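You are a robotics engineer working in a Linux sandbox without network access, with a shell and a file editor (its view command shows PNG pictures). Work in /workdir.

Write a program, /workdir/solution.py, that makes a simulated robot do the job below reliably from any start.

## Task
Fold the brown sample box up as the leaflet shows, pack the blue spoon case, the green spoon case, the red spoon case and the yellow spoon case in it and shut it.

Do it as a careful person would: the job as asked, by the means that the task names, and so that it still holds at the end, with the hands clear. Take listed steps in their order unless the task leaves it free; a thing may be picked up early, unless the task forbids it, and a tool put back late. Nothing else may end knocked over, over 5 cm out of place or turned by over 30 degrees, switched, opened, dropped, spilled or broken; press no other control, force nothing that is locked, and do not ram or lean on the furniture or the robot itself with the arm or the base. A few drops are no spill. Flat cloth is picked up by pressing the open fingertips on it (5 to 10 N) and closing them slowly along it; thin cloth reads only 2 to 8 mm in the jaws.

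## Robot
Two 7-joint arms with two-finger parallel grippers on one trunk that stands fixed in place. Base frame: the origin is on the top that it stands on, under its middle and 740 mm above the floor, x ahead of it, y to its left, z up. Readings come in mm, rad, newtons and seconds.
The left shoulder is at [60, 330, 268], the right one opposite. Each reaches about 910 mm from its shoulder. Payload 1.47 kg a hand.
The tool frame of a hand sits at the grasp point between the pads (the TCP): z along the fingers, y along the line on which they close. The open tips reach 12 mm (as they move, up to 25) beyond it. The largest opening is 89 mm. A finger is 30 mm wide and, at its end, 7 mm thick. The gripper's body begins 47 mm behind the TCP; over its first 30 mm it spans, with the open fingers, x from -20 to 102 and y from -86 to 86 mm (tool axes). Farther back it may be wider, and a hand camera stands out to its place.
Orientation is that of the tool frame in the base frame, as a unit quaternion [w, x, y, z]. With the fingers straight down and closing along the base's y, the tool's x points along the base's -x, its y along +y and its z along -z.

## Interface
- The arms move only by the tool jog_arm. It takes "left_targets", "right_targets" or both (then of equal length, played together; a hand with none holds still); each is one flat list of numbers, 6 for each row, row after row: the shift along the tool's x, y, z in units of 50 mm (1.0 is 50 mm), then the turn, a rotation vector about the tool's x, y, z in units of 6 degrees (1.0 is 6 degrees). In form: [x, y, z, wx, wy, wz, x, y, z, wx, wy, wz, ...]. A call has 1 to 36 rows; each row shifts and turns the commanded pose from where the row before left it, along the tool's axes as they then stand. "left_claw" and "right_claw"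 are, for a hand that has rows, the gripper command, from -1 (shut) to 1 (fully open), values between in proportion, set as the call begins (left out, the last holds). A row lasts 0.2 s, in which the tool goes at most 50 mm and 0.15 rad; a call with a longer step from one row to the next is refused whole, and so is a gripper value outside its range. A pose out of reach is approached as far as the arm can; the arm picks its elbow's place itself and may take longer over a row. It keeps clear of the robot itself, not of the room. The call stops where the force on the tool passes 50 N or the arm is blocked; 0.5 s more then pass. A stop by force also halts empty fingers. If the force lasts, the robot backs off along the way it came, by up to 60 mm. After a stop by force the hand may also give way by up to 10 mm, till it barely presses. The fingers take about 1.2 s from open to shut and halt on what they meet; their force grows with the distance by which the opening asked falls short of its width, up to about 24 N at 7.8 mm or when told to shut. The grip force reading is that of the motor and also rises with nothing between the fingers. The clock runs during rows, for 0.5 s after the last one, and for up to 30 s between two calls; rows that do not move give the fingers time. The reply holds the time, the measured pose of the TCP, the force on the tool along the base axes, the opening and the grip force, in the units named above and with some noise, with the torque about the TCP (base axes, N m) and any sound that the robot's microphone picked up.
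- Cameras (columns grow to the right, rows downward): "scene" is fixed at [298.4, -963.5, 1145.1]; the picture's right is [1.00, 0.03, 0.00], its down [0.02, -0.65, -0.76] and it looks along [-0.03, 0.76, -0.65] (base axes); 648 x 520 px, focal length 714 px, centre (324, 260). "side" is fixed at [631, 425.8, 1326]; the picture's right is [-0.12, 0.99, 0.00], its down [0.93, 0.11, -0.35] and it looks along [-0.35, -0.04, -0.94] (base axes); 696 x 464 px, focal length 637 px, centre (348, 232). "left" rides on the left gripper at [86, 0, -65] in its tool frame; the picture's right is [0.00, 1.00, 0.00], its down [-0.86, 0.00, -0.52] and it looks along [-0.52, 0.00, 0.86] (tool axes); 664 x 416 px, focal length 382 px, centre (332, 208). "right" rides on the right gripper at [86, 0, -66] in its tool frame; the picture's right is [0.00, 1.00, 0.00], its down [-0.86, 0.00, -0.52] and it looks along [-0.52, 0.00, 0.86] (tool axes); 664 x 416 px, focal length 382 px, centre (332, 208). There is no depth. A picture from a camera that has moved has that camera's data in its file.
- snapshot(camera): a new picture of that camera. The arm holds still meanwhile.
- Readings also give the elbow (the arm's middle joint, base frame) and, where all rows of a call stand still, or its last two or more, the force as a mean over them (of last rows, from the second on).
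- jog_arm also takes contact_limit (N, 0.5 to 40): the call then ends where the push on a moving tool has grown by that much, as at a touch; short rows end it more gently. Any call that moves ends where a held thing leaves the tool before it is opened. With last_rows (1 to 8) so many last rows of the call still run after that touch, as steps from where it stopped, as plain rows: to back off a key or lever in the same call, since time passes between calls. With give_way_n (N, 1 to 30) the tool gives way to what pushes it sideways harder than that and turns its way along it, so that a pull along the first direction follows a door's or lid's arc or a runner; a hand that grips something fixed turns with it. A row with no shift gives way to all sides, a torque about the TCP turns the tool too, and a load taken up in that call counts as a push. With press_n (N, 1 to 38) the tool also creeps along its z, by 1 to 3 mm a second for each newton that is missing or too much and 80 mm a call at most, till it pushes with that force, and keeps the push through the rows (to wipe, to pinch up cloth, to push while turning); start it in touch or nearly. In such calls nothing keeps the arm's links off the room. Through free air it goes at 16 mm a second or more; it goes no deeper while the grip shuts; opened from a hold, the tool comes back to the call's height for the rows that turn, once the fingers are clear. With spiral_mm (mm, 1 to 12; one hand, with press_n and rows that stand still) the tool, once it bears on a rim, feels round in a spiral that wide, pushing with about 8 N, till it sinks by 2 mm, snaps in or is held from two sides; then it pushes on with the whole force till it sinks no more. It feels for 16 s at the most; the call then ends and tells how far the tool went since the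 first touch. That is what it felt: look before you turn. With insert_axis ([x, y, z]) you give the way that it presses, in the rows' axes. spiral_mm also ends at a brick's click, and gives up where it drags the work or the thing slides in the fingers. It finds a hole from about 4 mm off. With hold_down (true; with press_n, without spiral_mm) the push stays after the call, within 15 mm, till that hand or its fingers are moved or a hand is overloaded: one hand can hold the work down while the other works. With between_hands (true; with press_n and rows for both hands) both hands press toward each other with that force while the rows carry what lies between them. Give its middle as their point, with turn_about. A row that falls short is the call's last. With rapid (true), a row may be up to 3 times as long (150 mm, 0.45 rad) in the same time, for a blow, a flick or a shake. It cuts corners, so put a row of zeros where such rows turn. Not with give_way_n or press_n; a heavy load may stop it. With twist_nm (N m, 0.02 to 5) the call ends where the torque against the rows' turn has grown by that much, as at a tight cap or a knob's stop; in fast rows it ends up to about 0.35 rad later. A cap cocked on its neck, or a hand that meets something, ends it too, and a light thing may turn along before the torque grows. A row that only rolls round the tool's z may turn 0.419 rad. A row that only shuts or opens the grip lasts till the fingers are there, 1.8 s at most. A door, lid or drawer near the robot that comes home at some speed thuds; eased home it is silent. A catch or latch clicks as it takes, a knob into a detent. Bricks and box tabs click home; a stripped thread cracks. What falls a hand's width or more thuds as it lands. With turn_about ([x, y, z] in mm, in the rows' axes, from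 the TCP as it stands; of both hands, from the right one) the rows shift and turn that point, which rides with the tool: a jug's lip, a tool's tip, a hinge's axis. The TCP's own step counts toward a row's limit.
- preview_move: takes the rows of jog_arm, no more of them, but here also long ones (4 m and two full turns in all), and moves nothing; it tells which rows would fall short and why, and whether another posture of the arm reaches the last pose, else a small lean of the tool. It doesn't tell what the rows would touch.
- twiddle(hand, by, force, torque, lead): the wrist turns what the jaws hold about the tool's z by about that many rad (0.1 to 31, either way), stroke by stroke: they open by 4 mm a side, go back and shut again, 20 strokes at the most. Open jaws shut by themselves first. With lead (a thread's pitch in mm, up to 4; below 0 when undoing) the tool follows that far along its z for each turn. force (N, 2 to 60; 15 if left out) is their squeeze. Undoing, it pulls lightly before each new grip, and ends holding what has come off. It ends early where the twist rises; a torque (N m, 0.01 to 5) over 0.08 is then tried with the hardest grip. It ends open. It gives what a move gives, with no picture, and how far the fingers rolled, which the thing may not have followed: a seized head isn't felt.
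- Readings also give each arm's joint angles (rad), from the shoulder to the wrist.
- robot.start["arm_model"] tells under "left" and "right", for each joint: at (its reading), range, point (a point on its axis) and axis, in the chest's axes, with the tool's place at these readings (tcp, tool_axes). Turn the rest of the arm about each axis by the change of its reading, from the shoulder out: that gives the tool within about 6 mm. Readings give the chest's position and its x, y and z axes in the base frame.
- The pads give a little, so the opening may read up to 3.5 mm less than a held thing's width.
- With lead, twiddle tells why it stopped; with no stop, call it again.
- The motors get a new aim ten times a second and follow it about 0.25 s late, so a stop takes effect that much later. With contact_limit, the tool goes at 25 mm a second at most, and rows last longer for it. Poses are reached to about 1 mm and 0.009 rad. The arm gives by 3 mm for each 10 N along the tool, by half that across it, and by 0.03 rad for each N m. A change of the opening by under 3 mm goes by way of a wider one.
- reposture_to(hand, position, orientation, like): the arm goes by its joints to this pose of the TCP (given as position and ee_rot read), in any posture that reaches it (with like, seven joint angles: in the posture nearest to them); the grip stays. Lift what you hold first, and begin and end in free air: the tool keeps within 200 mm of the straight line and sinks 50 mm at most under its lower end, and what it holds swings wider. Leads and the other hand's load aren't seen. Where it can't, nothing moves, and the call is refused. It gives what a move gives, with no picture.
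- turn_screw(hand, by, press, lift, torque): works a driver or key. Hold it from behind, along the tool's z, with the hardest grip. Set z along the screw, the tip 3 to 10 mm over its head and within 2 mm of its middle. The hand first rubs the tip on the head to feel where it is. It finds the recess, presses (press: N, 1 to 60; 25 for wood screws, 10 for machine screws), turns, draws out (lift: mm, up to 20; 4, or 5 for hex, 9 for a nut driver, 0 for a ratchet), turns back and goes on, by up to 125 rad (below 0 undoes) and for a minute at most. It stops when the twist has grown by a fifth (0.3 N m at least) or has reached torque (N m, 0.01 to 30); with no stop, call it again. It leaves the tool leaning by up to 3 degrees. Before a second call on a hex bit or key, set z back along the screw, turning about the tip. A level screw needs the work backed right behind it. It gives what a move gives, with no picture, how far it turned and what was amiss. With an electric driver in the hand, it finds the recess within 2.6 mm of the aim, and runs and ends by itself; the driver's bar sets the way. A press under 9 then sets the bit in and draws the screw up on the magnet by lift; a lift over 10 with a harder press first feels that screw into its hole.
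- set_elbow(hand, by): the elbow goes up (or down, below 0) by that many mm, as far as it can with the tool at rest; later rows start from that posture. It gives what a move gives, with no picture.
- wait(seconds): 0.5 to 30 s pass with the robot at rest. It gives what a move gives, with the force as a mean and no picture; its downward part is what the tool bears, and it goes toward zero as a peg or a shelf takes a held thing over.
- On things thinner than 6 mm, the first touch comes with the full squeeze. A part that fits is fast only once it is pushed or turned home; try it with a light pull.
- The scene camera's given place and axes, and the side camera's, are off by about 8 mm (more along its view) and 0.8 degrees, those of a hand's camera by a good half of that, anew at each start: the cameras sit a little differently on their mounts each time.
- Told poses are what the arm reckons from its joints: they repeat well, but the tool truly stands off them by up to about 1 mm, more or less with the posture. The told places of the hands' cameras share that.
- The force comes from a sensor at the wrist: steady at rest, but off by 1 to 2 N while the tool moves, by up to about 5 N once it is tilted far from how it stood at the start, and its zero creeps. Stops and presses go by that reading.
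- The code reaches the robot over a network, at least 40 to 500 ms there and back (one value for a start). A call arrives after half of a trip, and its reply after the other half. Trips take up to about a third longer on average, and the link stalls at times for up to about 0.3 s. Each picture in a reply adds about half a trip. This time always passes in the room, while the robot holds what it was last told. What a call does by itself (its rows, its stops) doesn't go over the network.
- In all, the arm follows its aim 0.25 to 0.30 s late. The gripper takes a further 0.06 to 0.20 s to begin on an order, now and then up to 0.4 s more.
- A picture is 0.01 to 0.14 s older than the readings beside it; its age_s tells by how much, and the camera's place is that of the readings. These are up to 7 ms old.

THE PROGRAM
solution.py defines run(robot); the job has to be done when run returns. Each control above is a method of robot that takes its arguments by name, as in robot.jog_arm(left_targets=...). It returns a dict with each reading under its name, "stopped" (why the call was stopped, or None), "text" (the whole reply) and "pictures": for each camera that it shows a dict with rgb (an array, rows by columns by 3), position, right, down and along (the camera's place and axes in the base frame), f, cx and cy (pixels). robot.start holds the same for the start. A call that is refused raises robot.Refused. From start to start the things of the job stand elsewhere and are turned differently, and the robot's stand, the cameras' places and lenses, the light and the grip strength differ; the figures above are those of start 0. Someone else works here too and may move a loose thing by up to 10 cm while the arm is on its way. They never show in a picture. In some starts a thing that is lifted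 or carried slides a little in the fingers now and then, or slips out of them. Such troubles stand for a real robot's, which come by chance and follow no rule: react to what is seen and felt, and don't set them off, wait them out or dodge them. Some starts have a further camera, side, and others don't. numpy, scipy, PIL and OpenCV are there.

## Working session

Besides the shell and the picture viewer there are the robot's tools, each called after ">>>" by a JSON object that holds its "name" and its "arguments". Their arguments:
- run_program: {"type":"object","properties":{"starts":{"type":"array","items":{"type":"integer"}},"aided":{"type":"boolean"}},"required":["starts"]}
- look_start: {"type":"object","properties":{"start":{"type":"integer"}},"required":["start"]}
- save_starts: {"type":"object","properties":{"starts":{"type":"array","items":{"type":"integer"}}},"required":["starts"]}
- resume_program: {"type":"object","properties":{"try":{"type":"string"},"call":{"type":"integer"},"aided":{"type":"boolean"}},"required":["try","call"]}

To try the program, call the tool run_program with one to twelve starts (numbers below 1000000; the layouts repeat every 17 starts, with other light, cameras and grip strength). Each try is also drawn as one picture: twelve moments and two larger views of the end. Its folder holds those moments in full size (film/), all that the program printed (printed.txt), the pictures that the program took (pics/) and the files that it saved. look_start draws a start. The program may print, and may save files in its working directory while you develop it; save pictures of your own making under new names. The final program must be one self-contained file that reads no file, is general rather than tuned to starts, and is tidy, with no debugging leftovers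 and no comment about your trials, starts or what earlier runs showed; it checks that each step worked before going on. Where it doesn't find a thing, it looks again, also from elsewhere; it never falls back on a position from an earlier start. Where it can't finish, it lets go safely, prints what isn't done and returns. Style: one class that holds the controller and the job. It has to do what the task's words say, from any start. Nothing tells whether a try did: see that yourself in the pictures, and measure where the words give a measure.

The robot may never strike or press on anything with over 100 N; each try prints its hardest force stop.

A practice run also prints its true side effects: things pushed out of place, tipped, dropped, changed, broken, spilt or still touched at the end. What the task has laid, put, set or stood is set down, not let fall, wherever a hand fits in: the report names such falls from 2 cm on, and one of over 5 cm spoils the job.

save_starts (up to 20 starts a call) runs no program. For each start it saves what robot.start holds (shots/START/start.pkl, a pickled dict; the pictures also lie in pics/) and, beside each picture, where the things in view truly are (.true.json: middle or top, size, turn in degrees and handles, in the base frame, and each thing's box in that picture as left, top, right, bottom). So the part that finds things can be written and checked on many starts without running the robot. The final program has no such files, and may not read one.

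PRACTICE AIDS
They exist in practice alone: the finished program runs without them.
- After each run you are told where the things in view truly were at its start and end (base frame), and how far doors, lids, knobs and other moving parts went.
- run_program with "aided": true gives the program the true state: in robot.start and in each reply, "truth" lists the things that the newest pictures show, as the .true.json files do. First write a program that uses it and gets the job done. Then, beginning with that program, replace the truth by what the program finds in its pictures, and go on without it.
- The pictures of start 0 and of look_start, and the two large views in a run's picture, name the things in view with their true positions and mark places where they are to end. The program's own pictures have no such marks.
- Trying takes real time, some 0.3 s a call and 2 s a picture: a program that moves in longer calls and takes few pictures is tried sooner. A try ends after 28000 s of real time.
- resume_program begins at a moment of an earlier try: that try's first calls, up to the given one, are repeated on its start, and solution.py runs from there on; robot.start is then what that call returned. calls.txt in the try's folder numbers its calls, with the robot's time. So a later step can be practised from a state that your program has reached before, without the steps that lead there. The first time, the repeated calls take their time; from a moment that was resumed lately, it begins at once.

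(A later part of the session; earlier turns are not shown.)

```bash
        return points[(points[:, 2] > -12) & (norm(points - eye) < 700)]

    def robot_parts(self):
        """Points that fill the pole between the arms, its foot and its bracket."""
        points = grid(np.arange(-80, 81, CELL), np.arange(-50, 51, CELL), np.arange(0, 450, CELL)).reshape(-1, 3)
        x, y, z = points.T
        return points[(np.hypot(x, y) < np.where(z < 70, 50, 25)) | ((abs(y) < 35) & (z > 60) & (z < 110))]

    def chart(self, points, inside):
        """Make the fields of distance from things and from where a wall might stand."""
        def distances(solids):
            cells = np.round((solids - MAP_CORNER) / CELL).astype(int)
            empty = np.ones(MAP_SHAPE, bool)
            empty[tuple(cells[np.all((cells >= 0) & (cells < MAP_SHAPE), axis=1)].T)] = False
            return ndimage.distance_transform_edt(empty, CELL)

        self.inside = np.concatenate([self.inside, inside])
        walls = ConvexHull(self.inside[:, :2]).equations
        ground = MAP_CORNER[:2] + CELL * grid(*map(range, MAP_SHAPE[:2]))
        within = -(ground @ walls[:, :2].T + walls[:, 2]).max(-1)
        self.things = points
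        self.field = np.minimum(distances(np.concatenate([points, self.robot_parts()])), within[..., None])

    @staticmethod
    def discs(middles, radii):
        return (np.asarray(middles)[:, None] + heading(np.arange(0, 360, 15)) * np.reshape(radii, (-1, 1, 1))).reshape(-1, 3)

    def table_edges(self, points):
        """Long straight lines at the table's height with the robot and the box on one side, as half-planes."""
        stands = np.array([self.place, *self.shoulder.values(), *self.cases.values()])[:, :2]
        cells = np.unique(np.round(points[:, :2] / 6), axis=0) * 6
        lines = []
        for _ in range(8):
            normals = heading(np.arange(0, 180, .5))[:, :2]
            votes = np.array([np.histogram(cells @ normal, 800, (-1600, 1600))[0] for normal in normals])
            votes = ndimage.convolve1d(votes, [1, 2, 1], axis=1)
            turn, step = np.unravel_index(votes.argmax(), votes.shape)
            normal, offset = normals[turn], step * 4.0 - 1598
            on = abs(cells @ normal - offset) < 9
            along = np.unique(np.round(cells[on] @ (normal[::-1] * (1, -1)) / 20))
            cells = cells[~on]
            if len(along) < 8:
                break
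            sides = np.sign(offset - stands @ normal)
            if np.ptp(along) >= 13 and abs(sides.sum()) == len(sides):
                lines.append(np.r_[-normal, offset] * sides[0])
        return np.reshape(lines, (-1, 3))

    def map_room(self, triples):
        """Sort what the stereo pictures show into the robot, the box, the table's edges and other things."""
        clouds = []
        for middle, *others in triples:
            points = np.concatenate([self.depth(middle, other) for other in others])
            off = np.min([(norm(points[:, None] - balls) - RADII).min(1) for balls in middle.balls.values()], axis=0)
            clouds.append(points[off > 25])
        points = np.concatenate(clouds)
        off = [norm(points[:, :2] - shoulder[:2]) - FOOT_RADIUS for shoulder in self.shoulder.values()]
        off.append(cKDTree(self.robot_parts()).query(points)[0] - 8)
        points = points[np.min(off, axis=0) > 10]
        corner, size = self.place[:2] - 500, (500, 500)
        outline = [spread(self.place, corners)[:, :2] for corners in panels(self.folds).values()]
        on_box = cv2.dilate(self.raster(outline, corner, size, 2.0), np.ones((9, 9)))
        points = points[on_box[tuple(np.clip((points[:, :2] - corner) / 2, 0, 499).astype(int).T)] == 0]
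        cells, index, counts = np.unique(np.round(points / 6), axis=0, return_inverse=True, return_counts=True)
        points = np.stack([np.bincount(index.ravel(), column) for column in points.T], -1) / counts[:, None]
        crowd = np.array([counts[near].sum() for near in cKDTree(points).query_ball_point(points, 18)])
        extent = cKDTree(points).query_ball_point(points, 40, return_length=True)
        tall = (points[:, 2] > 9) & (crowd > 60) & (extent > 25)
        alone = cKDTree(np.r_[points[tall, :2], [[0, 0]]]).query(points[:, :2])[0] > 14
        lines = self.table_edges(points[alone & (points[:, 2] < 9)])
        self.table = np.concatenate([self.table, lines])
        things = points[~alone & (crowd > 60) & (points[:, 2] > -4)]
        things = things[(self.support(things) > 12) | (things[:, 2] > 20)]
        work = np.r_[spread(self.place, edges(self.folds)), np.reshape(list(self.cases.values()), (-1, 3))]
        self.chart(np.maximum(things, (-np.inf, -np.inf, 0)), self.discs(work, 150))

    def support(self, points):
        """How far points lie inside the table's edges."""
        return (points[..., :2] @ self.table[:, :2].T + self.table[:, 2]).min(-1, initial=999)

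    # ------------------------------------------------------------------ looking round

    def lookouts(self, hand, targets):
        """Free poses to look down from, and which of the targets each shows."""
        spots = grid(np.arange(0, 520, 50), np.arange(-700, 701, 50), [LOOKOUT]).reshape(-1, 3)
        turns = np.array([axes(-UP, heading(angle)) for angle in range(0, 360, 30)])
        points, turns = np.repeat(spots, len(turns), 0), np.tile(turns, (len(spots), 1, 1))
        free = np.min([self.room(hand, points + turns @ step, turns) for step in (0 * U, *STEREO_STEPS)], axis=0) > 10
        points, turns = points[free], turns[free]
        eyes = points + turns @ CAMERA_PLACE
        sight = targets - eyes[:, None]
        local = sight @ (turns @ CAMERA_AXES)
        right, down = np.moveaxis(local[..., :2] / np.maximum(local[..., 2:], 1), -1, 0)
        shown = (abs(right) < .72) & (down > -.42) & (down < np.where(abs(right) < .25, .08, .4))
        for foot in (*self.shoulder.values(), 0 * U):
            flat, off = sight[..., :2], foot[:2] - eyes[:, None, :2]
            nearest = flat * np.clip(dot(off, flat) / np.maximum(dot(flat, flat), 1), 0, 1)[..., None]
            shown &= norm(nearest - off) > FOOT_RADIUS
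        return list(zip(points, turns)), shown

    def views(self, targets, hands=HANDS, again=.1):
        """Go to one lookout after the other, each the best for what is least seen yet; yields the hand."""
        options = [(hand, pose, shown) for hand in hands for pose, shown in zip(*self.lookouts(hand, targets))]
        weights = np.ones((len(options), len(targets)))
        shown = np.array([option[2] for option in options]).reshape(weights.shape)
        sides = np.array([option[1][1][:, 0] for option in options])
        for _ in range(min(len(options), 16)):
            far = np.array([norm(pose[0] - self.aim[hand][0]) for hand, pose, _ in options])
            best = int(np.argmax((weights * shown).sum(1) * (1 - far / 4000)))
            hand, pose, seen = options[best]
            gain = (weights[best] * seen).mean()
            alike = (1 + sides @ sides[best]) / 2
            weights[:, seen] *= (again + (1 - again) * again * (1 - alike))[:, None]
            try:
                self.travel({hand: pose})
            except Trouble:
                self.aim = {name: self.pose(name) for name in HANDS}
                weights[best] = 0
                continue
            yield hand, gain

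    def stereo(self, hand):
        """Three pictures of a hand's camera: from where it is and from a step along each of its picture's axes."""
        start, shots = self.aim[hand], [self.snap(hand)]
        for step in STEREO_STEPS:
            self.jog({hand: [moved(start, start[1] @ step)]}, rest=1)
            shots.append(self.snap(hand))
        return shots
E
cat >> src/a_head.py <<'E'
E
python - <<'E'
s=open('/workdir/src/a_head.py').read()
s=s.replace("FULL_GAP = 88.8\n","STEREO_STEPS = CAMERA_AXES.T[:2] * [[45], [-45]]\nFULL_GAP = 88.8\n")
open('/workdir/src/a_head.py','w').write(s)
E
cat > src/b_init.py <<'E'


class Job:
    """The controller of both arms, and the job that it does with them."""

    def __init__(self, robot):
        start = robot.start
        self.robot, self.last = robot, start
        self.shoulder = {hand: np.add(start['chest position'], start['arm_model'][hand]['point'][1]) for hand in HANDS}
        self.aim = {hand: self.pose(hand) for hand in HANDS}
        self.zero = {hand: np.zeros(3) for hand in HANDS}
        self.load = {hand: 0.0 for hand in HANDS}
        self.mounts = np.zeros((2, 6))
        self.tints = {hand: np.ones(3, np.float32) for hand in HANDS}
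        self.place, self.folds, self.cases = None, {}, {}
        self.table = np.zeros((0, 3))
        self.inside = np.array([picture['position'] for picture in start['pictures'].values()], float)
        arms = [self.discs(self.balls_now(hand)[0], RADII + 45) for hand in HANDS]
        self.chart(np.zeros((0, 3)), np.concatenate([*arms, self.discs(list(self.shoulder.values()), ELBOW_ROOM)]))
E
cat > dev/s3run.py <<'E'

def run(robot):
    import pickle,time
    np.set_printoptions(precision=1,suppress=True,linewidth=200)
    j=Job(robot); T={}; triples=[]; cal=[]
    try:
        j.jog({},gaps={h:0 for h in HANDS},rest=1)
        area=grid(np.arange(0,601,50),np.arange(-650,651,50),[0]).reshape(-1,3)
        for hand,gain in j.views(area):
            triples.append(j.stereo(hand)); print(hand,round(gain,2),j.aim[hand][0],j.aim[hand][1][:,0],j.last['time_s'])
            if gain<.05 or len(triples)>7: break
        shots=[t[0] for t in triples]; j.balance(shots); print(j.search(shots),j.place,j.fit(shots,reaches=(24,12,6)),j.place)
        for h in HANDS:
            for _,(hand,gain) in zip(range(2),j.views(spread(j.place,edges({})),[h],again=.5)):
                cal.append(j.snap(h)); print(hand,round(gain,2),j.aim[hand][0],j.aim[hand][1][:,0],j.last['time_s'])
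    except Trouble as e: print(e)
    finally:
        for s in cal+sum(triples,[]): s.warmth=None
        pickle.dump((triples,cal,robot.start),open('survey.pkl','wb'))
E
cat > build.sh <<'E'
#!/bin/bash
cat src/a_head.py src/b_util.py src/b_init.py src/c_motion.py src/d_vision.py "$@" > solution.py
E
chmod +x build.sh; ./build.sh dev/s3run.py
cat > dev/fake.py <<'E'
import numpy as np, pickle
from scipy.spatial.transform import Rotation as Rot
class Fake:
    class Refused(Exception): pass
    def __init__(s,n,S):
        s.S=S; s.start=pickle.load(open(f'shots/{n}/start.pkl','rb')); s.last=dict(s.start); s.t=0; s.n=n; s.P={}; s.calls=0
        s.j=S.Job.__new__(S.Job); s.j.shoulder={'left':np.array([60,330,268.]),'right':np.array([60,-330,268.])}
        for h in ('left','right'):
            w,x,y,z=s.start[h+'_ee_rot']; s.P[h]=[np.array(s.start[h+'_position'],float),Rot.from_quat([x,y,z,w]).as_matrix()]
    def put(s,h,p,R):
        s.P[h]=[p,R]; q=Rot.from_matrix(R).as_quat(); s.last=dict(s.last); s.last[h+'_position']=list(p); s.last[h+'_ee_rot']=[q[3],*q[:3]]
        s.last[h+'_joint angles']=list(s.j.posture(h,p[None],R[None])[1][0])
    def jog_arm(s,**k):
        s.calls+=1
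        for h in ('left','right'):
            r=np.array(k.get(h+'_targets',[])).reshape(-1,6); p,R=s.P[h]
            for a in r:
                assert np.linalg.norm(a[:3])<=1 and np.linalg.norm(np.radians(a[3:]*6))<=.15
                p=p+R@a[:3]*50; R=R@Rot.from_rotvec(np.radians(a[3:]*6)).as_matrix()
            s.put(h,p,R)
            if h+'_claw' in k: s.last[h+'_finger_gap']=(k[h+'_claw']+1)*44.4
        s.t+=len(r)*.2+.8; s.last['time_s']=s.t; return s.last
    def reposture_to(s,hand,position,orientation,like):
        s.calls+=1; w,x,y,z=orientation; s.t+=1+np.abs(np.array(like)-s.last[hand+'_joint angles']).max()
        s.put(hand,np.array(position),Rot.from_quat([x,y,z,w]).as_matrix()); s.last['time_s']=s.t; return s.last
    def snapshot(s,camera):
        p,R=s.P[camera]; A=R@s.S.CAMERA_AXES; pic=dict(s.start['pictures'][camera]); pic.update(position=p+R@s.S.CAMERA_PLACE,right=A[:,0],down=A[:,1],along=A[:,2])
        return dict(s.last,pictures={camera:pic})
E
cat > dev/t4.py <<'E'
import sys,pickle; sys.path[:0]=['.','dev']
import solution as S, fake, numpy as np,time
np.set_printoptions(precision=2,suppress=True,linewidth=200)
for n in (0,2,8,12):
    f=fake.Fake(n,S); t=time.time(); j=S.Job(f)
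    for h in S.HANDS:
        L=j.links(h,j.joints(h)); print(n,h,L[0][0]-j.pose(h)[0],np.abs(L[1][0]-j.pose(h)[1]).max().round(3),L[3][0]-f.start[h+'_elbow'])
R=S.axes(S.leaning(S.heading(70.),30),S.heading(20.)); p=np.array([300,50,60.])
for h in S.HANDS:
    l,q,m=j.posture(h,p[None],R[None]); L=j.links(h,q); print(q,m,L[0]-p,np.abs(L[1]-R).max())
area=S.grid(np.arange(0,601,50),np.arange(-650,651,50),[0]).reshape(-1,3)
for n in range(17):
    f=fake.Fake(n,S); t=time.time(); j=S.Job(f); j.jog({},gaps={h:0 for h in S.HANDS},rest=1); o=[]
    for hand,gain in j.views(area):
        o.append('%s%d,%d,%d:%.2f'%(hand[0],*j.aim[hand][0][:2],S.bearing(-j.aim[hand][1][:,0]).round(),gain))
        if gain<.05: break
    print(n,round(f.t),round(time.time()-t,1),*o)
E
python dev/t4.py
```

```text
0 left [ 0.89 -0.11 -0.17] 0.002 [ 0.47  0.08 -0.49]
0 right [-0.39  0.06 -0.8 ] 0.003 [ 0.34  0.36 -0.19]
2 left [-0.8  -0.19 -0.3 ] 0.002 [0.16 0.15 0.57]
2 right [-0.47 -0.61  0.04] 0.002 [-0.05 -0.34  0.11]
8 left [-0.42 -0.57  0.29] 0.002 [-0.7  -0.58  0.4 ]
8 right [-0.47 -0.22  0.25] 0.001 [-0.55 -0.41 -0.43]
12 left [-0.7  -0.6  -0.24] 0.002 [ 0.36 -0.63 -0.05]
12 right [-0.3  -0.64  0.15] 0.002 [-0.35 -0.36  0.1 ]
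[[ 0.7  -0.02  0.    2.67  1.08  0.56  0.03]] [103.32] [[-0.04  0.12 -0.06]] 0.00022679044714268848
[[ 1.05  0.56  0.    1.75 -0.09  1.34  0.81]] [125.33] [[-0.1   0.05 -0.01]] 0.00035484000226260193
0 13 0.8 r250,50,0:0.22 l200,600,-60:0.17 r150,0,-30:0.17 l400,400,-180:0.11 r300,-100,-120:0.07 l450,350,-120:0.04
1 23 0.7 r250,0,0:0.22 r400,-350,-180:0.18 l150,550,-60:0.16 r450,-300,-120:0.12 r350,-100,90:0.12 l50,650,-90:0.08 r300,100,-90:0.05 r400,200,120:0.05
2 32 0.7 l250,-50,0:0.22 r350,-300,-90:0.17 l250,250,90:0.17 r350,-150,90:0.14 l250,-200,-120:0.09 l250,250,60:0.07 r350,-600,120:0.05 l250,200,120:0.04
3 26 0.6 r250,50,0:0.22 l400,400,120:0.17 r400,-300,-90:0.18 r350,-100,90:0.14 r350,-200,-120:0.11 l450,300,90:0.06 l350,200,-90:0.05
4 18 0.7 r250,50,0:0.22 r350,-300,-90:0.20 r250,200,150:0.16 r450,-250,120:0.14 l100,550,-60:0.09 r400,-250,-150:0.07 l100,550,60:0.04
5 26 0.8 r500,50,-180:0.22 r450,-550,120:0.20 l400,300,-180:0.17 l450,250,30:0.11 r400,-400,-180:0.10 r350,-100,90:0.07 r450,-300,-120:0.06 l350,500,150:0.05
6 21 0.7 r250,50,0:0.22 r400,-350,-180:0.19 l400,400,-180:0.17 r450,-300,-120:0.13 l400,400,120:0.11 r350,-100,90:0.09 r400,-250,-150:0.04
7 23 0.7 r500,-50,-180:0.22 l400,250,90:0.17 r450,-600,120:0.19 l350,-150,90:0.14 r350,-450,-180:0.08 l400,400,120:0.09 l400,250,150:0.05 r450,-400,-120:0.05
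8 18 1.1 l250,-100,0:0.22 l300,200,90:0.18 r150,-650,60:0.16 l250,300,90:0.10 l350,-50,-180:0.06 l300,200,60:0.05 l350,-200,90:0.03
9 11 1.1 l250,-50,0:0.22 r150,-600,60:0.17 l200,0,30:0.15 l250,-200,-150:0.11 l300,-200,-120:0.04
10 20 0.9 r500,-100,-180:0.22 r350,200,90:0.18 r400,-200,-150:0.16 r450,-650,120:0.14 l150,500,-30:0.10 l50,550,30:0.05 r400,-400,-120:0.03
11 27 0.8 r500,-100,-180:0.22 r350,200,90:0.18 r400,-200,-150:0.16 r350,-300,-90:0.12 l150,500,-30:0.10 r350,-150,90:0.10 l50,550,30:0.05 r450,-250,-60:0.04
12 34 0.8 r250,-50,0:0.22 l350,200,150:0.17 l250,-200,-150:0.16 l300,-250,0:0.11 r350,200,90:0.12 l350,500,120:0.07 r400,-200,-120:0.06 r350,-200,-60:0.04
13 29 0.8 r500,-150,-180:0.22 r350,200,90:0.19 r400,-250,-150:0.15 l150,500,-30:0.11 r350,-100,90:0.09 r350,-200,-90:0.09 r450,-500,-120:0.06 l50,550,30:0.05 r250,200,-90:0.04
14 24 1.0 r250,0,0:0.22 l250,600,-60:0.18 r350,-200,-150:0.16 r350,-100,90:0.11 r350,-200,-90:0.11 l200,650,-90:0.10 r400,-250,-30:0.05 r300,50,120:0.04
15 35 0.8 r250,-50,0:0.22 l350,200,150:0.17 l250,-200,-150:0.16 l300,-250,0:0.11 r350,200,90:0.12 l400,500,120:0.07 r400,-250,-60:0.05 r150,50,-60:0.04
16 21 1.1 r250,50,0:0.22 r400,-350,-180:0.19 l350,200,150:0.15 r450,-300,-120:0.13 l400,300,120:0.11 r450,-300,120:0.08 r200,250,150:0.05
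```

```bash
cd /workdir; ls; ls src dev; cat build.sh; wc -l src/*.py dev/*.py; cat src/a_head.py src/b_util.py src/b_init.py
```

```text
build.sh
dev
montage.py
pics
runs
shots
solution.py
src
start0
survey.pkl
v
dev:
base.py
dry.py
e1.py
e10.py
e11.py
e12.py
e13.py
e14.py
e15.py
e16.py
e17.py
e18.py
e19.py
e2.py
e20.py
e21.py
e22.py
e23.py
e3.py
e4.py
e5.py
e6.py
e7.py
e8.py
e9.py
fake.py
model.py
ops.py
ortho.py
s1.py
s1run.py
s2run.py
s3run.py
t1.py
t2.py
t3.py
t4.py

src:
a_head.py
b_init.py
b_util.py
c_motion.py
d_vision.py
#!/bin/bash
cat src/a_head.py src/b_util.py src/b_init.py src/c_motion.py src/d_vision.py "$@" > solution.py
    70 src/a_head.py
    19 src/b_init.py
   113 src/b_util.py
   240 src/c_motion.py
   361 src/d_vision.py
   130 dev/base.py
    10 dev/dry.py
    13 dev/e1.py
    23 dev/e10.py
    25 dev/e11.py
    27 dev/e12.py
    23 dev/e13.py
    31 dev/e14.py
     8 dev/e15.py
    41 dev/e16.py
    28 dev/e17.py
    24 dev/e18.py
    28 dev/e19.py
    26 dev/e2.py
    37 dev/e20.py
    40 dev/e21.py
    45 dev/e22.py
    32 dev/e23.py
    20 dev/e3.py
    25 dev/e4.py
    39 dev/e5.py
    41 dev/e6.py
    46 dev/e7.py
    32 dev/e8.py
    51 dev/e9.py
    28 dev/fake.py
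     0 dev/model.py
    48 dev/ops.py
    26 dev/ortho.py
     9 dev/s1.py
    25 dev/s1run.py
    29 dev/s2run.py
    19 dev/s3run.py
    30 dev/t1.py
    16 dev/t2.py
    28 dev/t3.py
    17 dev/t4.py
  1923 total
"""Fold the sample box, pack the four spoon cases and shut the lid.

Lengths are in mm and angles in degrees.  A pose is (TCP, tool axes).  The box frame has its origin
under the middle of the box's floor, u toward the front wall, v to the left of u and z up; a place
is (x, y, angle) of that frame on the table.
"""
import itertools
from types import SimpleNamespace

import cv2
import numpy as np
from scipy import ndimage, sparse
from scipy.optimize import least_squares
from scipy.sparse.csgraph import dijkstra
from scipy.spatial import ConvexHull, cKDTree
from scipy.spatial.transform import Rotation

HANDS = ('left', 'right')
OTHER = {'left': 'right', 'right': 'left'}
U, V, UP = np.eye(3)

# The arm: each link's end in that link's axes, and the joints that turn the other way on the left.
UPPER_ARM, FOREARM, WRIST = np.array([[52.5, 0, 293], [-77.5, 0, 342.5], [-76, 0, 247]])
MIRROR = {'left': np.array([-1, 1, -1, 1, -1, 1, -1]), 'right': np.ones(7)}
FOOT_RADIUS, ELBOW_ROOM = 66.0, 200.0
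# The hand as balls in the tool frame: x, y, z, radius, and the share of the opening added to y.
HAND = np.array([[0, s * y, z, r, s * k] for y, z, r, k in
                 ((3, 11, 13, .5), (5, -10, 16, .5), (22, -40, 23, .42), (13, -78, 38, 0), (13, -112, 38, 0))
                 for s in (1, -1)]
                + [[-40, 0, -102, 25, 0], [52, 0, -108, 20, 0], [92, 0, -82, 27, 0],
                   [0, 0, -158, 43, 0], [0, 0, -203, 45, 0], [0, 0, -247, 48, 0]], float)
FINGER_BALLS = 4
RADII = np.r_[HAND[:, 3], 58, 58, 58, 60, 66, 62]
CAMERA_PLACE = np.array([86.0, 0.0, -65.0])
CAMERA_AXES = np.array([[0, -.855, -.519], [1, 0, 0], [0, -.519, .855]])
STEREO_STEPS = CAMERA_AXES.T[:2] * [[45], [-45]]
FULL_GAP = 88.8
HOVER, LOOKOUT = 125.0, 270.0

# The map of the room: its lowest corner, its number of cells and their size.
MAP_CORNER, MAP_SHAPE, CELL = np.array([-400.0, -1000.0, 0.0]), (130, 200, 45), 10.0

# The blank: panel -> (the panel it hangs on, a point of its crease, the way out from there, outline).
CARD = 3.0
PANELS = {
    'floor': (None, (0, 0), U, [(-66.5, -91.5), (66.5, -91.5), (66.5, 91.5), (-66.5, 91.5)]),
    'front wall': ('floor', (66.5, 0), U, [(66.5, -91.5), (113.5, -91.5), (113.5, 91.5), (66.5, 91.5)]),
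    'wall top': ('front wall', (113.5, 0), U, [(113.5, -89), (119.5, -89), (119.5, 89), (113.5, 89)]),
    'inner wall': ('wall top', (119.5, 0), U, [(119.5, -87), (165.5, -87), (165.5, 87), (119.5, 87)]),
    'back wall': ('floor', (-66.5, 0), -U, [(-66.5, -91.5), (-113.5, -91.5), (-113.5, 91.5), (-66.5, 91.5)]),
    'lid': ('back wall', (-113.5, 0), -U, [(-113.5, -87), (-236, -87), (-236, 87), (-113.5, 87)]),
    'flap': ('lid', (-236, 0), -U, [(-236, -81), (-274, -68), (-274, 68), (-236, 81)]),
}
SIDES = {'left': -1, 'right': 1}
for side_name, sign in SIDES.items():
    for part, (parent, crease, out, corners) in {
        'side': ('floor', (0, 91.5), V, [(-63.5, 91.5), (63.5, 91.5), (63.5, 138.5), (-63.5, 138.5)]),
        'front ear': (side_name + ' side', (63.5, 115), U,
                      [(63.5, 93.5), (123.5, 93.5), (123.5, 127), (103.5, 137), (63.5, 137)]),
        'back ear': (side_name + ' side', (-63.5, 115), -U,
                     [(-63.5, 93.5), (-117.5, 93.5), (-117.5, 127), (-97.5, 137), (-63.5, 137)]),
        'wing': ('lid', (-185, 87), V, [(-119, 87), (-130, 103), (-145, 116), (-162, 126), (-215, 126), (-229, 87)]),
        'tab': ('inner wall', (165.5, 51), U, [(165.5, 33), (168.5, 33), (168.5, 69), (165.5, 69)]),
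    }.items():
        PANELS[side_name + ' ' + part] = (parent, np.multiply(crease, (1, sign)), out * (1, sign, 1),
                                          np.multiply(corners, (1, sign)))

# The cases: their size and the range of hue of each.
CASE = np.array([62.0, 36.0, 19.0])
HUES = {'blue': (195, 245), 'green': (95, 175), 'red': (-20, 14), 'yellow': (38, 65)}


class Trouble(Exception):
    """A move or a step did not go as it should."""


def sin(angle):
    return np.sin(np.radians(angle))


def cos(angle):
    return np.cos(np.radians(angle))


def wrap(angle, period=360.0):
    return (angle + period / 2) % period - period / 2


def norm(vector):
    return np.linalg.norm(vector, axis=-1)


def unit(vector):
    return vector / np.maximum(norm(vector), 1e-9)[..., None]


def dot(a, b):
    return (a * b).sum(-1)


def bearing(vector):
    return np.degrees(np.arctan2(vector[..., 1], vector[..., 0]))


def heading(angle):
    return np.stack([cos(angle), sin(angle), np.zeros_like(angle, float)], -1)


def yaw(angle):
    first = heading(angle)
    return np.stack([first, np.cross(UP, first), first * 0 + UP], -1)


def grid(*values):
    return np.stack(np.meshgrid(*values, indexing='ij'), -1).astype(float)


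def axes(fingers, camera):
    """Tool axes from the way the fingers point and the side that the camera is on."""
    z = unit(fingers)
    x = unit(camera - z * dot(camera, z))
    return np.column_stack([x, np.cross(z, x), z])


def leaning(toward, angle):
    """The way the fingers point when the hand's body leans toward a level direction."""
    return -toward * sin(angle) - UP * cos(angle)


def tip_pose(point, fingers, camera, gap=0.0):
    """The pose that puts the middle between the fingertips at a point."""
    turn = axes(fingers, camera)
    reach = np.sqrt(55.0 ** 2 - (gap / 2 - 9.6) ** 2) - 29.85
    return np.asarray(point, float) - turn[:, 2] * reach, turn


def moved(pose, by):
    return pose[0] + by, pose[1]


def above(pose, height):
    return moved(pose, UP * max(0.0, height - pose[0][2]))


def stack(poses):
    return np.array([pose[0] for pose in poses]), np.array([pose[1] for pose in poses])


def spread(place, points):
    """Points of the box frame in the base frame, for one place or for a stack of them."""
    place = np.asarray(place, float)
    return points @ np.swapaxes(yaw(place[..., 2]), -1, -2) + (place * (1, 1, 0))[..., None, :]


def placed(place, pose):
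    """A pose of the box frame in the base frame."""
    return spread(place, pose[0][None])[0], yaw(place[2]) @ pose[1]


def rim(corners, spacing):
    """Points along the edges of a polygon."""
    return np.concatenate([np.linspace(a, b, int(norm(b - a) / spacing) + 1, endpoint=False)
                           for a, b in zip(corners, np.roll(corners, -1, 0))])


def panels(folds):
    """The corners of each panel, its outer face first, at these angles of the creases."""
    frames, shape = {None: (np.eye(3), np.zeros(3))}, {}
    for name, (parent, crease, out, corners) in PANELS.items():
        turn, shift = frames[parent]
        angle, pivot = folds.get(name, 0.0), np.array([*crease, CARD / 2])
        if angle:
            bend = Rotation.from_rotvec(np.cross(out, UP) * angle, degrees=True).as_matrix()
            turn, shift = turn @ bend, shift + turn @ (pivot - bend @ pivot)
        frames[name] = turn, shift
        shape[name] = np.array([(u, v, z) for z in (0, CARD) for u, v in corners]) @ turn.T + shift
    return shape


def edges(folds, names=PANELS, spacing=20.0):
    """Points along the edges of these panels."""
    shape = panels(folds)
    return np.concatenate([rim(shape[name][:len(shape[name]) // 2], spacing) for name in names])


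class Job:
    """The controller of both arms, and the job that it does with them."""

    def __init__(self, robot):
        start = robot.start
        self.robot, self.last = robot, start
        self.shoulder = {hand: np.add(start['chest position'], start['arm_model'][hand]['point'][1]) for hand in HANDS}
        self.aim = {hand: self.pose(hand) for hand in HANDS}
        self.zero = {hand: np.zeros(3) for hand in HANDS}
        self.load = {hand: 0.0 for hand in HANDS}
        self.mounts = np.zeros((2, 6))
        self.tints = {hand: np.ones(3, np.float32) for hand in HANDS}
        self.place, self.folds, self.cases = None, {}, {}
        self.table = np.zeros((0, 3))
        self.inside = np.array([picture['position'] for picture in start['pictures'].values()], float)
        arms = [self.discs(self.balls_now(hand)[0], RADII + 45) for hand in HANDS]
        self.chart(np.zeros((0, 3)), np.concatenate([*arms, self.discs(list(self.shoulder.values()), ELBOW_ROOM)]))
```

```bash
cd /workdir; cat src/c_motion.py
```

```text
    # ------------------------------------------------------------------ moving the arms

    def pose(self, hand):
        w, x, y, z = self.last[hand + '_ee_rot']
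        return np.array(self.last[hand + '_position'], float), Rotation.from_quat([x, y, z, w]).as_matrix()

    def joints(self, hand):
        return np.array(self.last[hand + '_joint angles'], float)

    def gap(self, hand):
        return self.last[hand + '_finger_gap']

    def force(self, hand):
        """The force on the tool since it was last tared, in the box frame."""
        return (np.array(self.last[hand + '_ft_force'], float) - self.zero[hand]) @ yaw(self.place[2])

    def tare(self, hand):
        self.zero[hand] = np.array(self.last[hand + '_ft_force'], float)

    def rows(self, hand, poses, step):
        """Rows that lead the commanded pose through these poses."""
        point, turn = self.aim[hand]
        rows = []
        for goal, goal_turn in poses:
            twist = Rotation.from_matrix(turn.T @ goal_turn).as_rotvec()
            count = max(1, int(np.ceil(max(norm(goal - point) / step, norm(twist) / .12) - 1e-6)))
            part = Rotation.from_rotvec(twist / count).as_matrix()
            for _ in range(count):
                rows.append([*(turn.T @ (goal - point) / count / 50), *(np.degrees(twist) / count / 6)])
                turn = turn @ part
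            point, turn = goal, goal_turn
        return rows

    def jog(self, paths, step=40.0, gaps=None, rest=0, limit=None):
        """Move hands through lists of poses; a hand without any keeps its aim, and so its push."""
        rows = {hand: self.rows(hand, paths.get(hand, ()), step) for hand in HANDS}
        count = max(map(len, rows.values())) + rest
        extra = {hand + '_claw': float(np.clip(2 * gap / FULL_GAP - 1, -1, 1)) for hand, gap in (gaps or {}).items()}
        if limit:
            extra['contact_limit'] = limit
        for first in range(0, count, 36):
            span = range(first, min(count, first + 36))
            targets = {hand + '_targets': [float(x) for i in span for x in (own[i] if i < len(own) else [0] * 6)]
                       for hand, own in rows.items()}
            self.last = self.robot.jog_arm(**targets, **extra)
            if self.last['stopped']:
                break
        self.arrive({hand: path[-1] for hand, path in paths.items()})

    def arrive(self, goals):
        """Note the new aims, or raise if the last call was stopped or fell short of them."""
        trouble = self.last['stopped']
        for hand, goal in goals.items():
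            self.aim[hand] = goal
            short = norm(self.pose(hand)[0] - goal[0])
            if not trouble and short > 6 + .35 * norm(self.last[hand + '_ft_force']):
                trouble = 'the %s hand stayed %.0f mm short of its aim' % (hand, short)
        if trouble:
            self.aim = {hand: self.pose(hand) for hand in HANDS}
            raise Trouble(trouble)

    def go(self, hand, poses, gap=None, **options):
        """Move one hand through poses of the box frame."""
        self.jog({hand: [placed(self.place, pose) for pose in poses]},
                 gaps=None if gap is None else {hand: gap}, **options)

    def nudge(self, hand, by, **options):
        """Shift one hand's aim along the axes of the box frame."""
        self.jog({hand: [moved(self.aim[hand], yaw(self.place[2]) @ by)]}, **options)

    def grip(self, hand, gap):
        self.jog({}, gaps={hand: gap}, rest=2 + int(abs(gap - self.gap(hand)) / 14))

    def rise(self, hands=HANDS, height=HOVER):
        self.jog({hand: [above(self.aim[hand], height)] for hand in hands}, step=25)

    # ------------------------------------------------------------------ reach and clearance

    def links(self, hand, joints):
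        """TCP, tool axes, wrist and elbow for a stack of joint angles."""
        q = np.atleast_2d(joints) * MIRROR[hand]
        upper = Rotation.from_euler('ZYZ', q[:, :3])
        lower = upper * Rotation.from_euler('YZ', q[:, 3:5] * (1, 0))
        last = lower * Rotation.from_euler('ZY', q[:, 4:6])
        elbow = self.shoulder[hand] + upper.apply(UPPER_ARM)
        wrist = elbow + lower.apply(FOREARM)
        turns = (last * Rotation.from_rotvec(np.outer(q[:, 6] + np.pi, UP))).as_matrix()
        return wrist + last.apply(WRIST), turns, wrist, elbow

    def posture(self, hand, points, turns):
        """For stacked poses with the elbow up: the links, the joint angles and the margin of reach."""
        shoulder, fingers = self.shoulder[hand], turns[:, :, 2]
        upper, lower = norm(UPPER_ARM), norm(FOREARM)
        back = points - fingers * WRIST[2]
        outward = unit((back - shoulder) * (1, 1, 0))
        aside = unit(outward - fingers * dot(outward, fingers)[:, None])
        for _ in range(4):
            wrist = back + aside * WRIST[0]
            span, level = norm(wrist - shoulder), unit((wrist - shoulder) * (1, 1, 0))
            corner = np.arccos(np.clip((upper ** 2 + span ** 2 - lower ** 2) / (2 * upper * span), -1, 1))
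            rise = np.arcsin((wrist - shoulder)[:, 2] / span) + corner
            elbow = shoulder + upper * (level * np.cos(rise)[:, None] + UP * np.sin(rise)[:, None])
            fall = np.arctan2((wrist - elbow)[:, 2], dot(wrist - elbow, level)) + np.arctan(FOREARM[0] / FOREARM[2])
            forearm = level * np.cos(fall)[:, None] + UP * np.sin(fall)[:, None]
            across = forearm - fingers * dot(forearm, fingers)[:, None]
            bend = dot(across, aside)
            aside = unit(aside + 2 * unit(across) * np.sign(bend)[:, None])
        roll = np.arctan2(dot(aside, turns[:, :, 1]), dot(aside, turns[:, :, 0]))
        pitch = np.arctan2(UPPER_ARM[2], UPPER_ARM[0]) - rise
        sideways, hinge = np.cross(UP, level), np.cross(aside, fingers)
        joints = np.stack([np.radians(bearing(level)), pitch, 0 * pitch, np.pi / 2 - pitch - fall,
                           np.arctan2(dot(np.cross(sideways, hinge), forearm), dot(sideways, hinge)),
                           np.arctan2(bend, dot(forearm, fingers)), -roll], -1) * MIRROR[hand]
        margin = np.min([span - 160, 632 - span, 100 * (2.9 - abs(roll)), 250 * (bend - .12),
                         dot(wrist - shoulder, outward) - 60], axis=0)
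        return (points, turns, wrist, elbow), joints, margin

    def balls(self, hand, links, gap):
        """The middles of the balls that stand for an arm, those of the hand first."""
        points, turns, wrist, elbow = links
        local = HAND[:, :3] + np.outer(HAND[:, 4], V) * gap
        arm = [wrist + (elbow - wrist) * t for t in (0, .25, .5, .75, 1)] + [(elbow + self.shoulder[hand]) / 2]
        return np.concatenate([points[:, None] + local @ turns.transpose(0, 2, 1), np.stack(arm, 1)], 1)

    def balls_at(self, hand, poses, gap):
        return self.balls(hand, self.posture(hand, *stack(poses))[0], gap)

    def balls_now(self, hand):
        return self.balls(hand, self.pose_links(hand), self.gap(hand))

    def pose_links(self, hand):
        return stack([self.pose(hand)]) + self.links(hand, self.joints(hand))[2:]

    def clearance(self, balls, first=0):
        """How far each stack of balls keeps from the room, its things and the robot's feet."""
        cells = np.moveaxis((balls - MAP_CORNER) / CELL, -1, 0)
        clear = ndimage.map_coordinates(self.field, cells, order=1, mode='nearest')
        for shoulder in self.shoulder.values():
            off = norm(balls[:, :len(HAND), :2] - shoulder[:2]) - FOOT_RADIUS
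            clear[:, :len(HAND)] = np.minimum(clear[:, :len(HAND)], off)
        return (clear - RADII)[:, first:].min(1)

    def room(self, hand, points, turns, gap=0.0, first=0):
        """For stacked poses, the lesser of the margin of reach and the clearance."""
        links, _, margin = self.posture(hand, points, turns)
        return np.minimum(margin, self.clearance(self.balls(hand, links, gap), first))

    @staticmethod
    def apart(mine, theirs):
        """The clearance between two arms, for each posture of one against each of the other."""
        a, b = mine.reshape(-1, 3), theirs.reshape(-1, 3)
        off = np.sqrt(np.maximum(dot(a, a)[:, None] + dot(b, b) - 2 * a @ b.T, 0))
        off = off.reshape(*mine.shape[:2], *theirs.shape[:2])
        return (off - RADII[:mine.shape[1], None, None] - RADII[:theirs.shape[1]]).min(axis=(1, 3))

    # ------------------------------------------------------------------ travelling

    def route(self, hand, start, goal, other):
        """Poses to pass on a free way up, across by the joints and down, or None."""
        box = cKDTree(spread(self.place, edges(self.folds))) if self.place is not None else None

        def free(balls):
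            off = (box.query(balls)[0] - RADII).min(1) - self.load[hand] if box else np.full(len(balls), 99.0)
            return np.array([self.clearance(balls), self.apart(balls, other)[:, 0], off]).min(1)

        needed = np.minimum(free(self.balls_at(hand, [start, goal], self.gap(hand))) - 4, (5, 15, 20))
        foot = self.shoulder[hand] * (1, 1, 0)
        for height, radius in itertools.product((HOVER, 190, LOOKOUT), (None, 400, 300, 500)):
            way = [above(start, height), above(goal, height)]
            if radius:
                middle = self.links(hand, self.posture(hand, *stack(way))[1].mean(0))
                way.insert(1, (foot + unit((middle[0][0] - foot) * (1, 1, 0)) * radius + UP * height, middle[1][0]))
            _, joints, margin = self.posture(hand, *stack([start, *way, goal]))
            passed = np.concatenate([np.linspace(a, b, 12) for a, b in zip(joints, joints[1:])])
            links = self.links(hand, passed)
            if margin[1:-1].min() >= min(0, margin[[0, -1]].min()) - 5 and links[0][12:-12, 2].min() > HOVER - 20 \
                    and np.all(free(self.balls(hand, links, self.gap(hand))) >= needed):
                return way + [goal]
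        return None

    def follow(self, hand, way):
        """Take a route: straight up, across by the joints where it is far, and straight down."""
        if norm(way[0][0] - self.aim[hand][0]) > 2:
            self.jog({hand: way[:1]}, step=25)
        for pose in way[1:-1]:
            like = self.posture(hand, *stack([pose]))[1][0]
            if abs(like - self.joints(hand)).max() < .3:
                self.jog({hand: [pose]})
                continue
            x, y, z, w = Rotation.from_matrix(pose[1]).as_quat().tolist()
            self.aim[OTHER[hand]] = self.pose(OTHER[hand])
            try:
                self.last = self.robot.reposture_to(hand=hand, position=pose[0].tolist(), orientation=[w, x, y, z],
                                                    like=like.tolist())
            except self.robot.Refused as refusal:
                raise Trouble('the %s arm was refused its way: %s' % (hand, refusal))
            self.arrive({hand: pose})
        if norm(way[-1][0] - way[-2][0]) > 2:
            self.jog({hand: way[-1:]}, step=25)

    def rests(self, hand, avoid):
        """Poses in which an arm may wait clear of some postures of the other, the best first."""
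        foot = self.shoulder[hand] * (1, 1, 0)
        roll = self.joints(hand)[6] * MIRROR[hand][6]
        poses = [(foot + heading(angle) * radius + UP * height, axes(-UP, heading(angle - np.degrees(turn))))
                 for angle in range(-90, 91, 15) for radius in (270, 330, 400) for height in (170, 250)
                 for turn in (np.clip(roll, -2.6, 2.6), 0, 1.5, -1.5)]
        links, joints, margin = self.posture(hand, *stack(poses))
        balls = self.balls(hand, links, self.gap(hand))
        room, apart = np.minimum(margin, self.clearance(balls)), self.apart(balls, avoid).min(1)
        merit = np.minimum(apart, 90) + np.minimum(room, 25) - 10 * abs(joints - self.joints(hand)).sum(1)
        return [poses[i] for i in np.argsort(-merit) if room[i] > 3 and apart[i] > 5][:1]

    def travel(self, goals, later=()):
        """Bring hands to poses of the base frame; an idle arm also makes way for the later poses of the other."""
        goals = dict(goals)
        ends = {hand: self.balls_at(hand, [goal, *later], self.gap(hand)) for hand, goal in goals.items()}
        for hand in HANDS:
            if hand not in goals and self.apart(self.balls_now(hand), ends[OTHER[hand]]).min() < 40:
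                goals.update({hand: pose for pose in self.rests(hand, ends[OTHER[hand]])})
        asides = [[(hand, pose) for pose in self.rests(
            hand, np.concatenate([self.balls_now(OTHER[hand]), ends.get(OTHER[hand], self.balls_now(OTHER[hand]))]))]
            for hand in HANDS]
        for before in ([], *asides, asides[0] + asides[1], asides[1] + asides[0]):
            for order in itertools.permutations(goals.items()):
                at, balls, legs = dict(self.aim), {hand: self.balls_now(hand) for hand in HANDS}, []
                for hand, goal in before + list(order):
                    end = self.balls_at(hand, [goal], self.gap(hand))
                    way = self.apart(end, balls[OTHER[hand]]).min() > -3 and self.route(
                        hand, at[hand], goal, balls[OTHER[hand]])
                    if not way:
                        break
                    legs.append((hand, way))
                    at[hand], balls[hand] = goal, end
                else:
                    for hand, way in legs:
                        self.follow(hand, way)
                    return
        raise Trouble('there is no free way for the arms')
```

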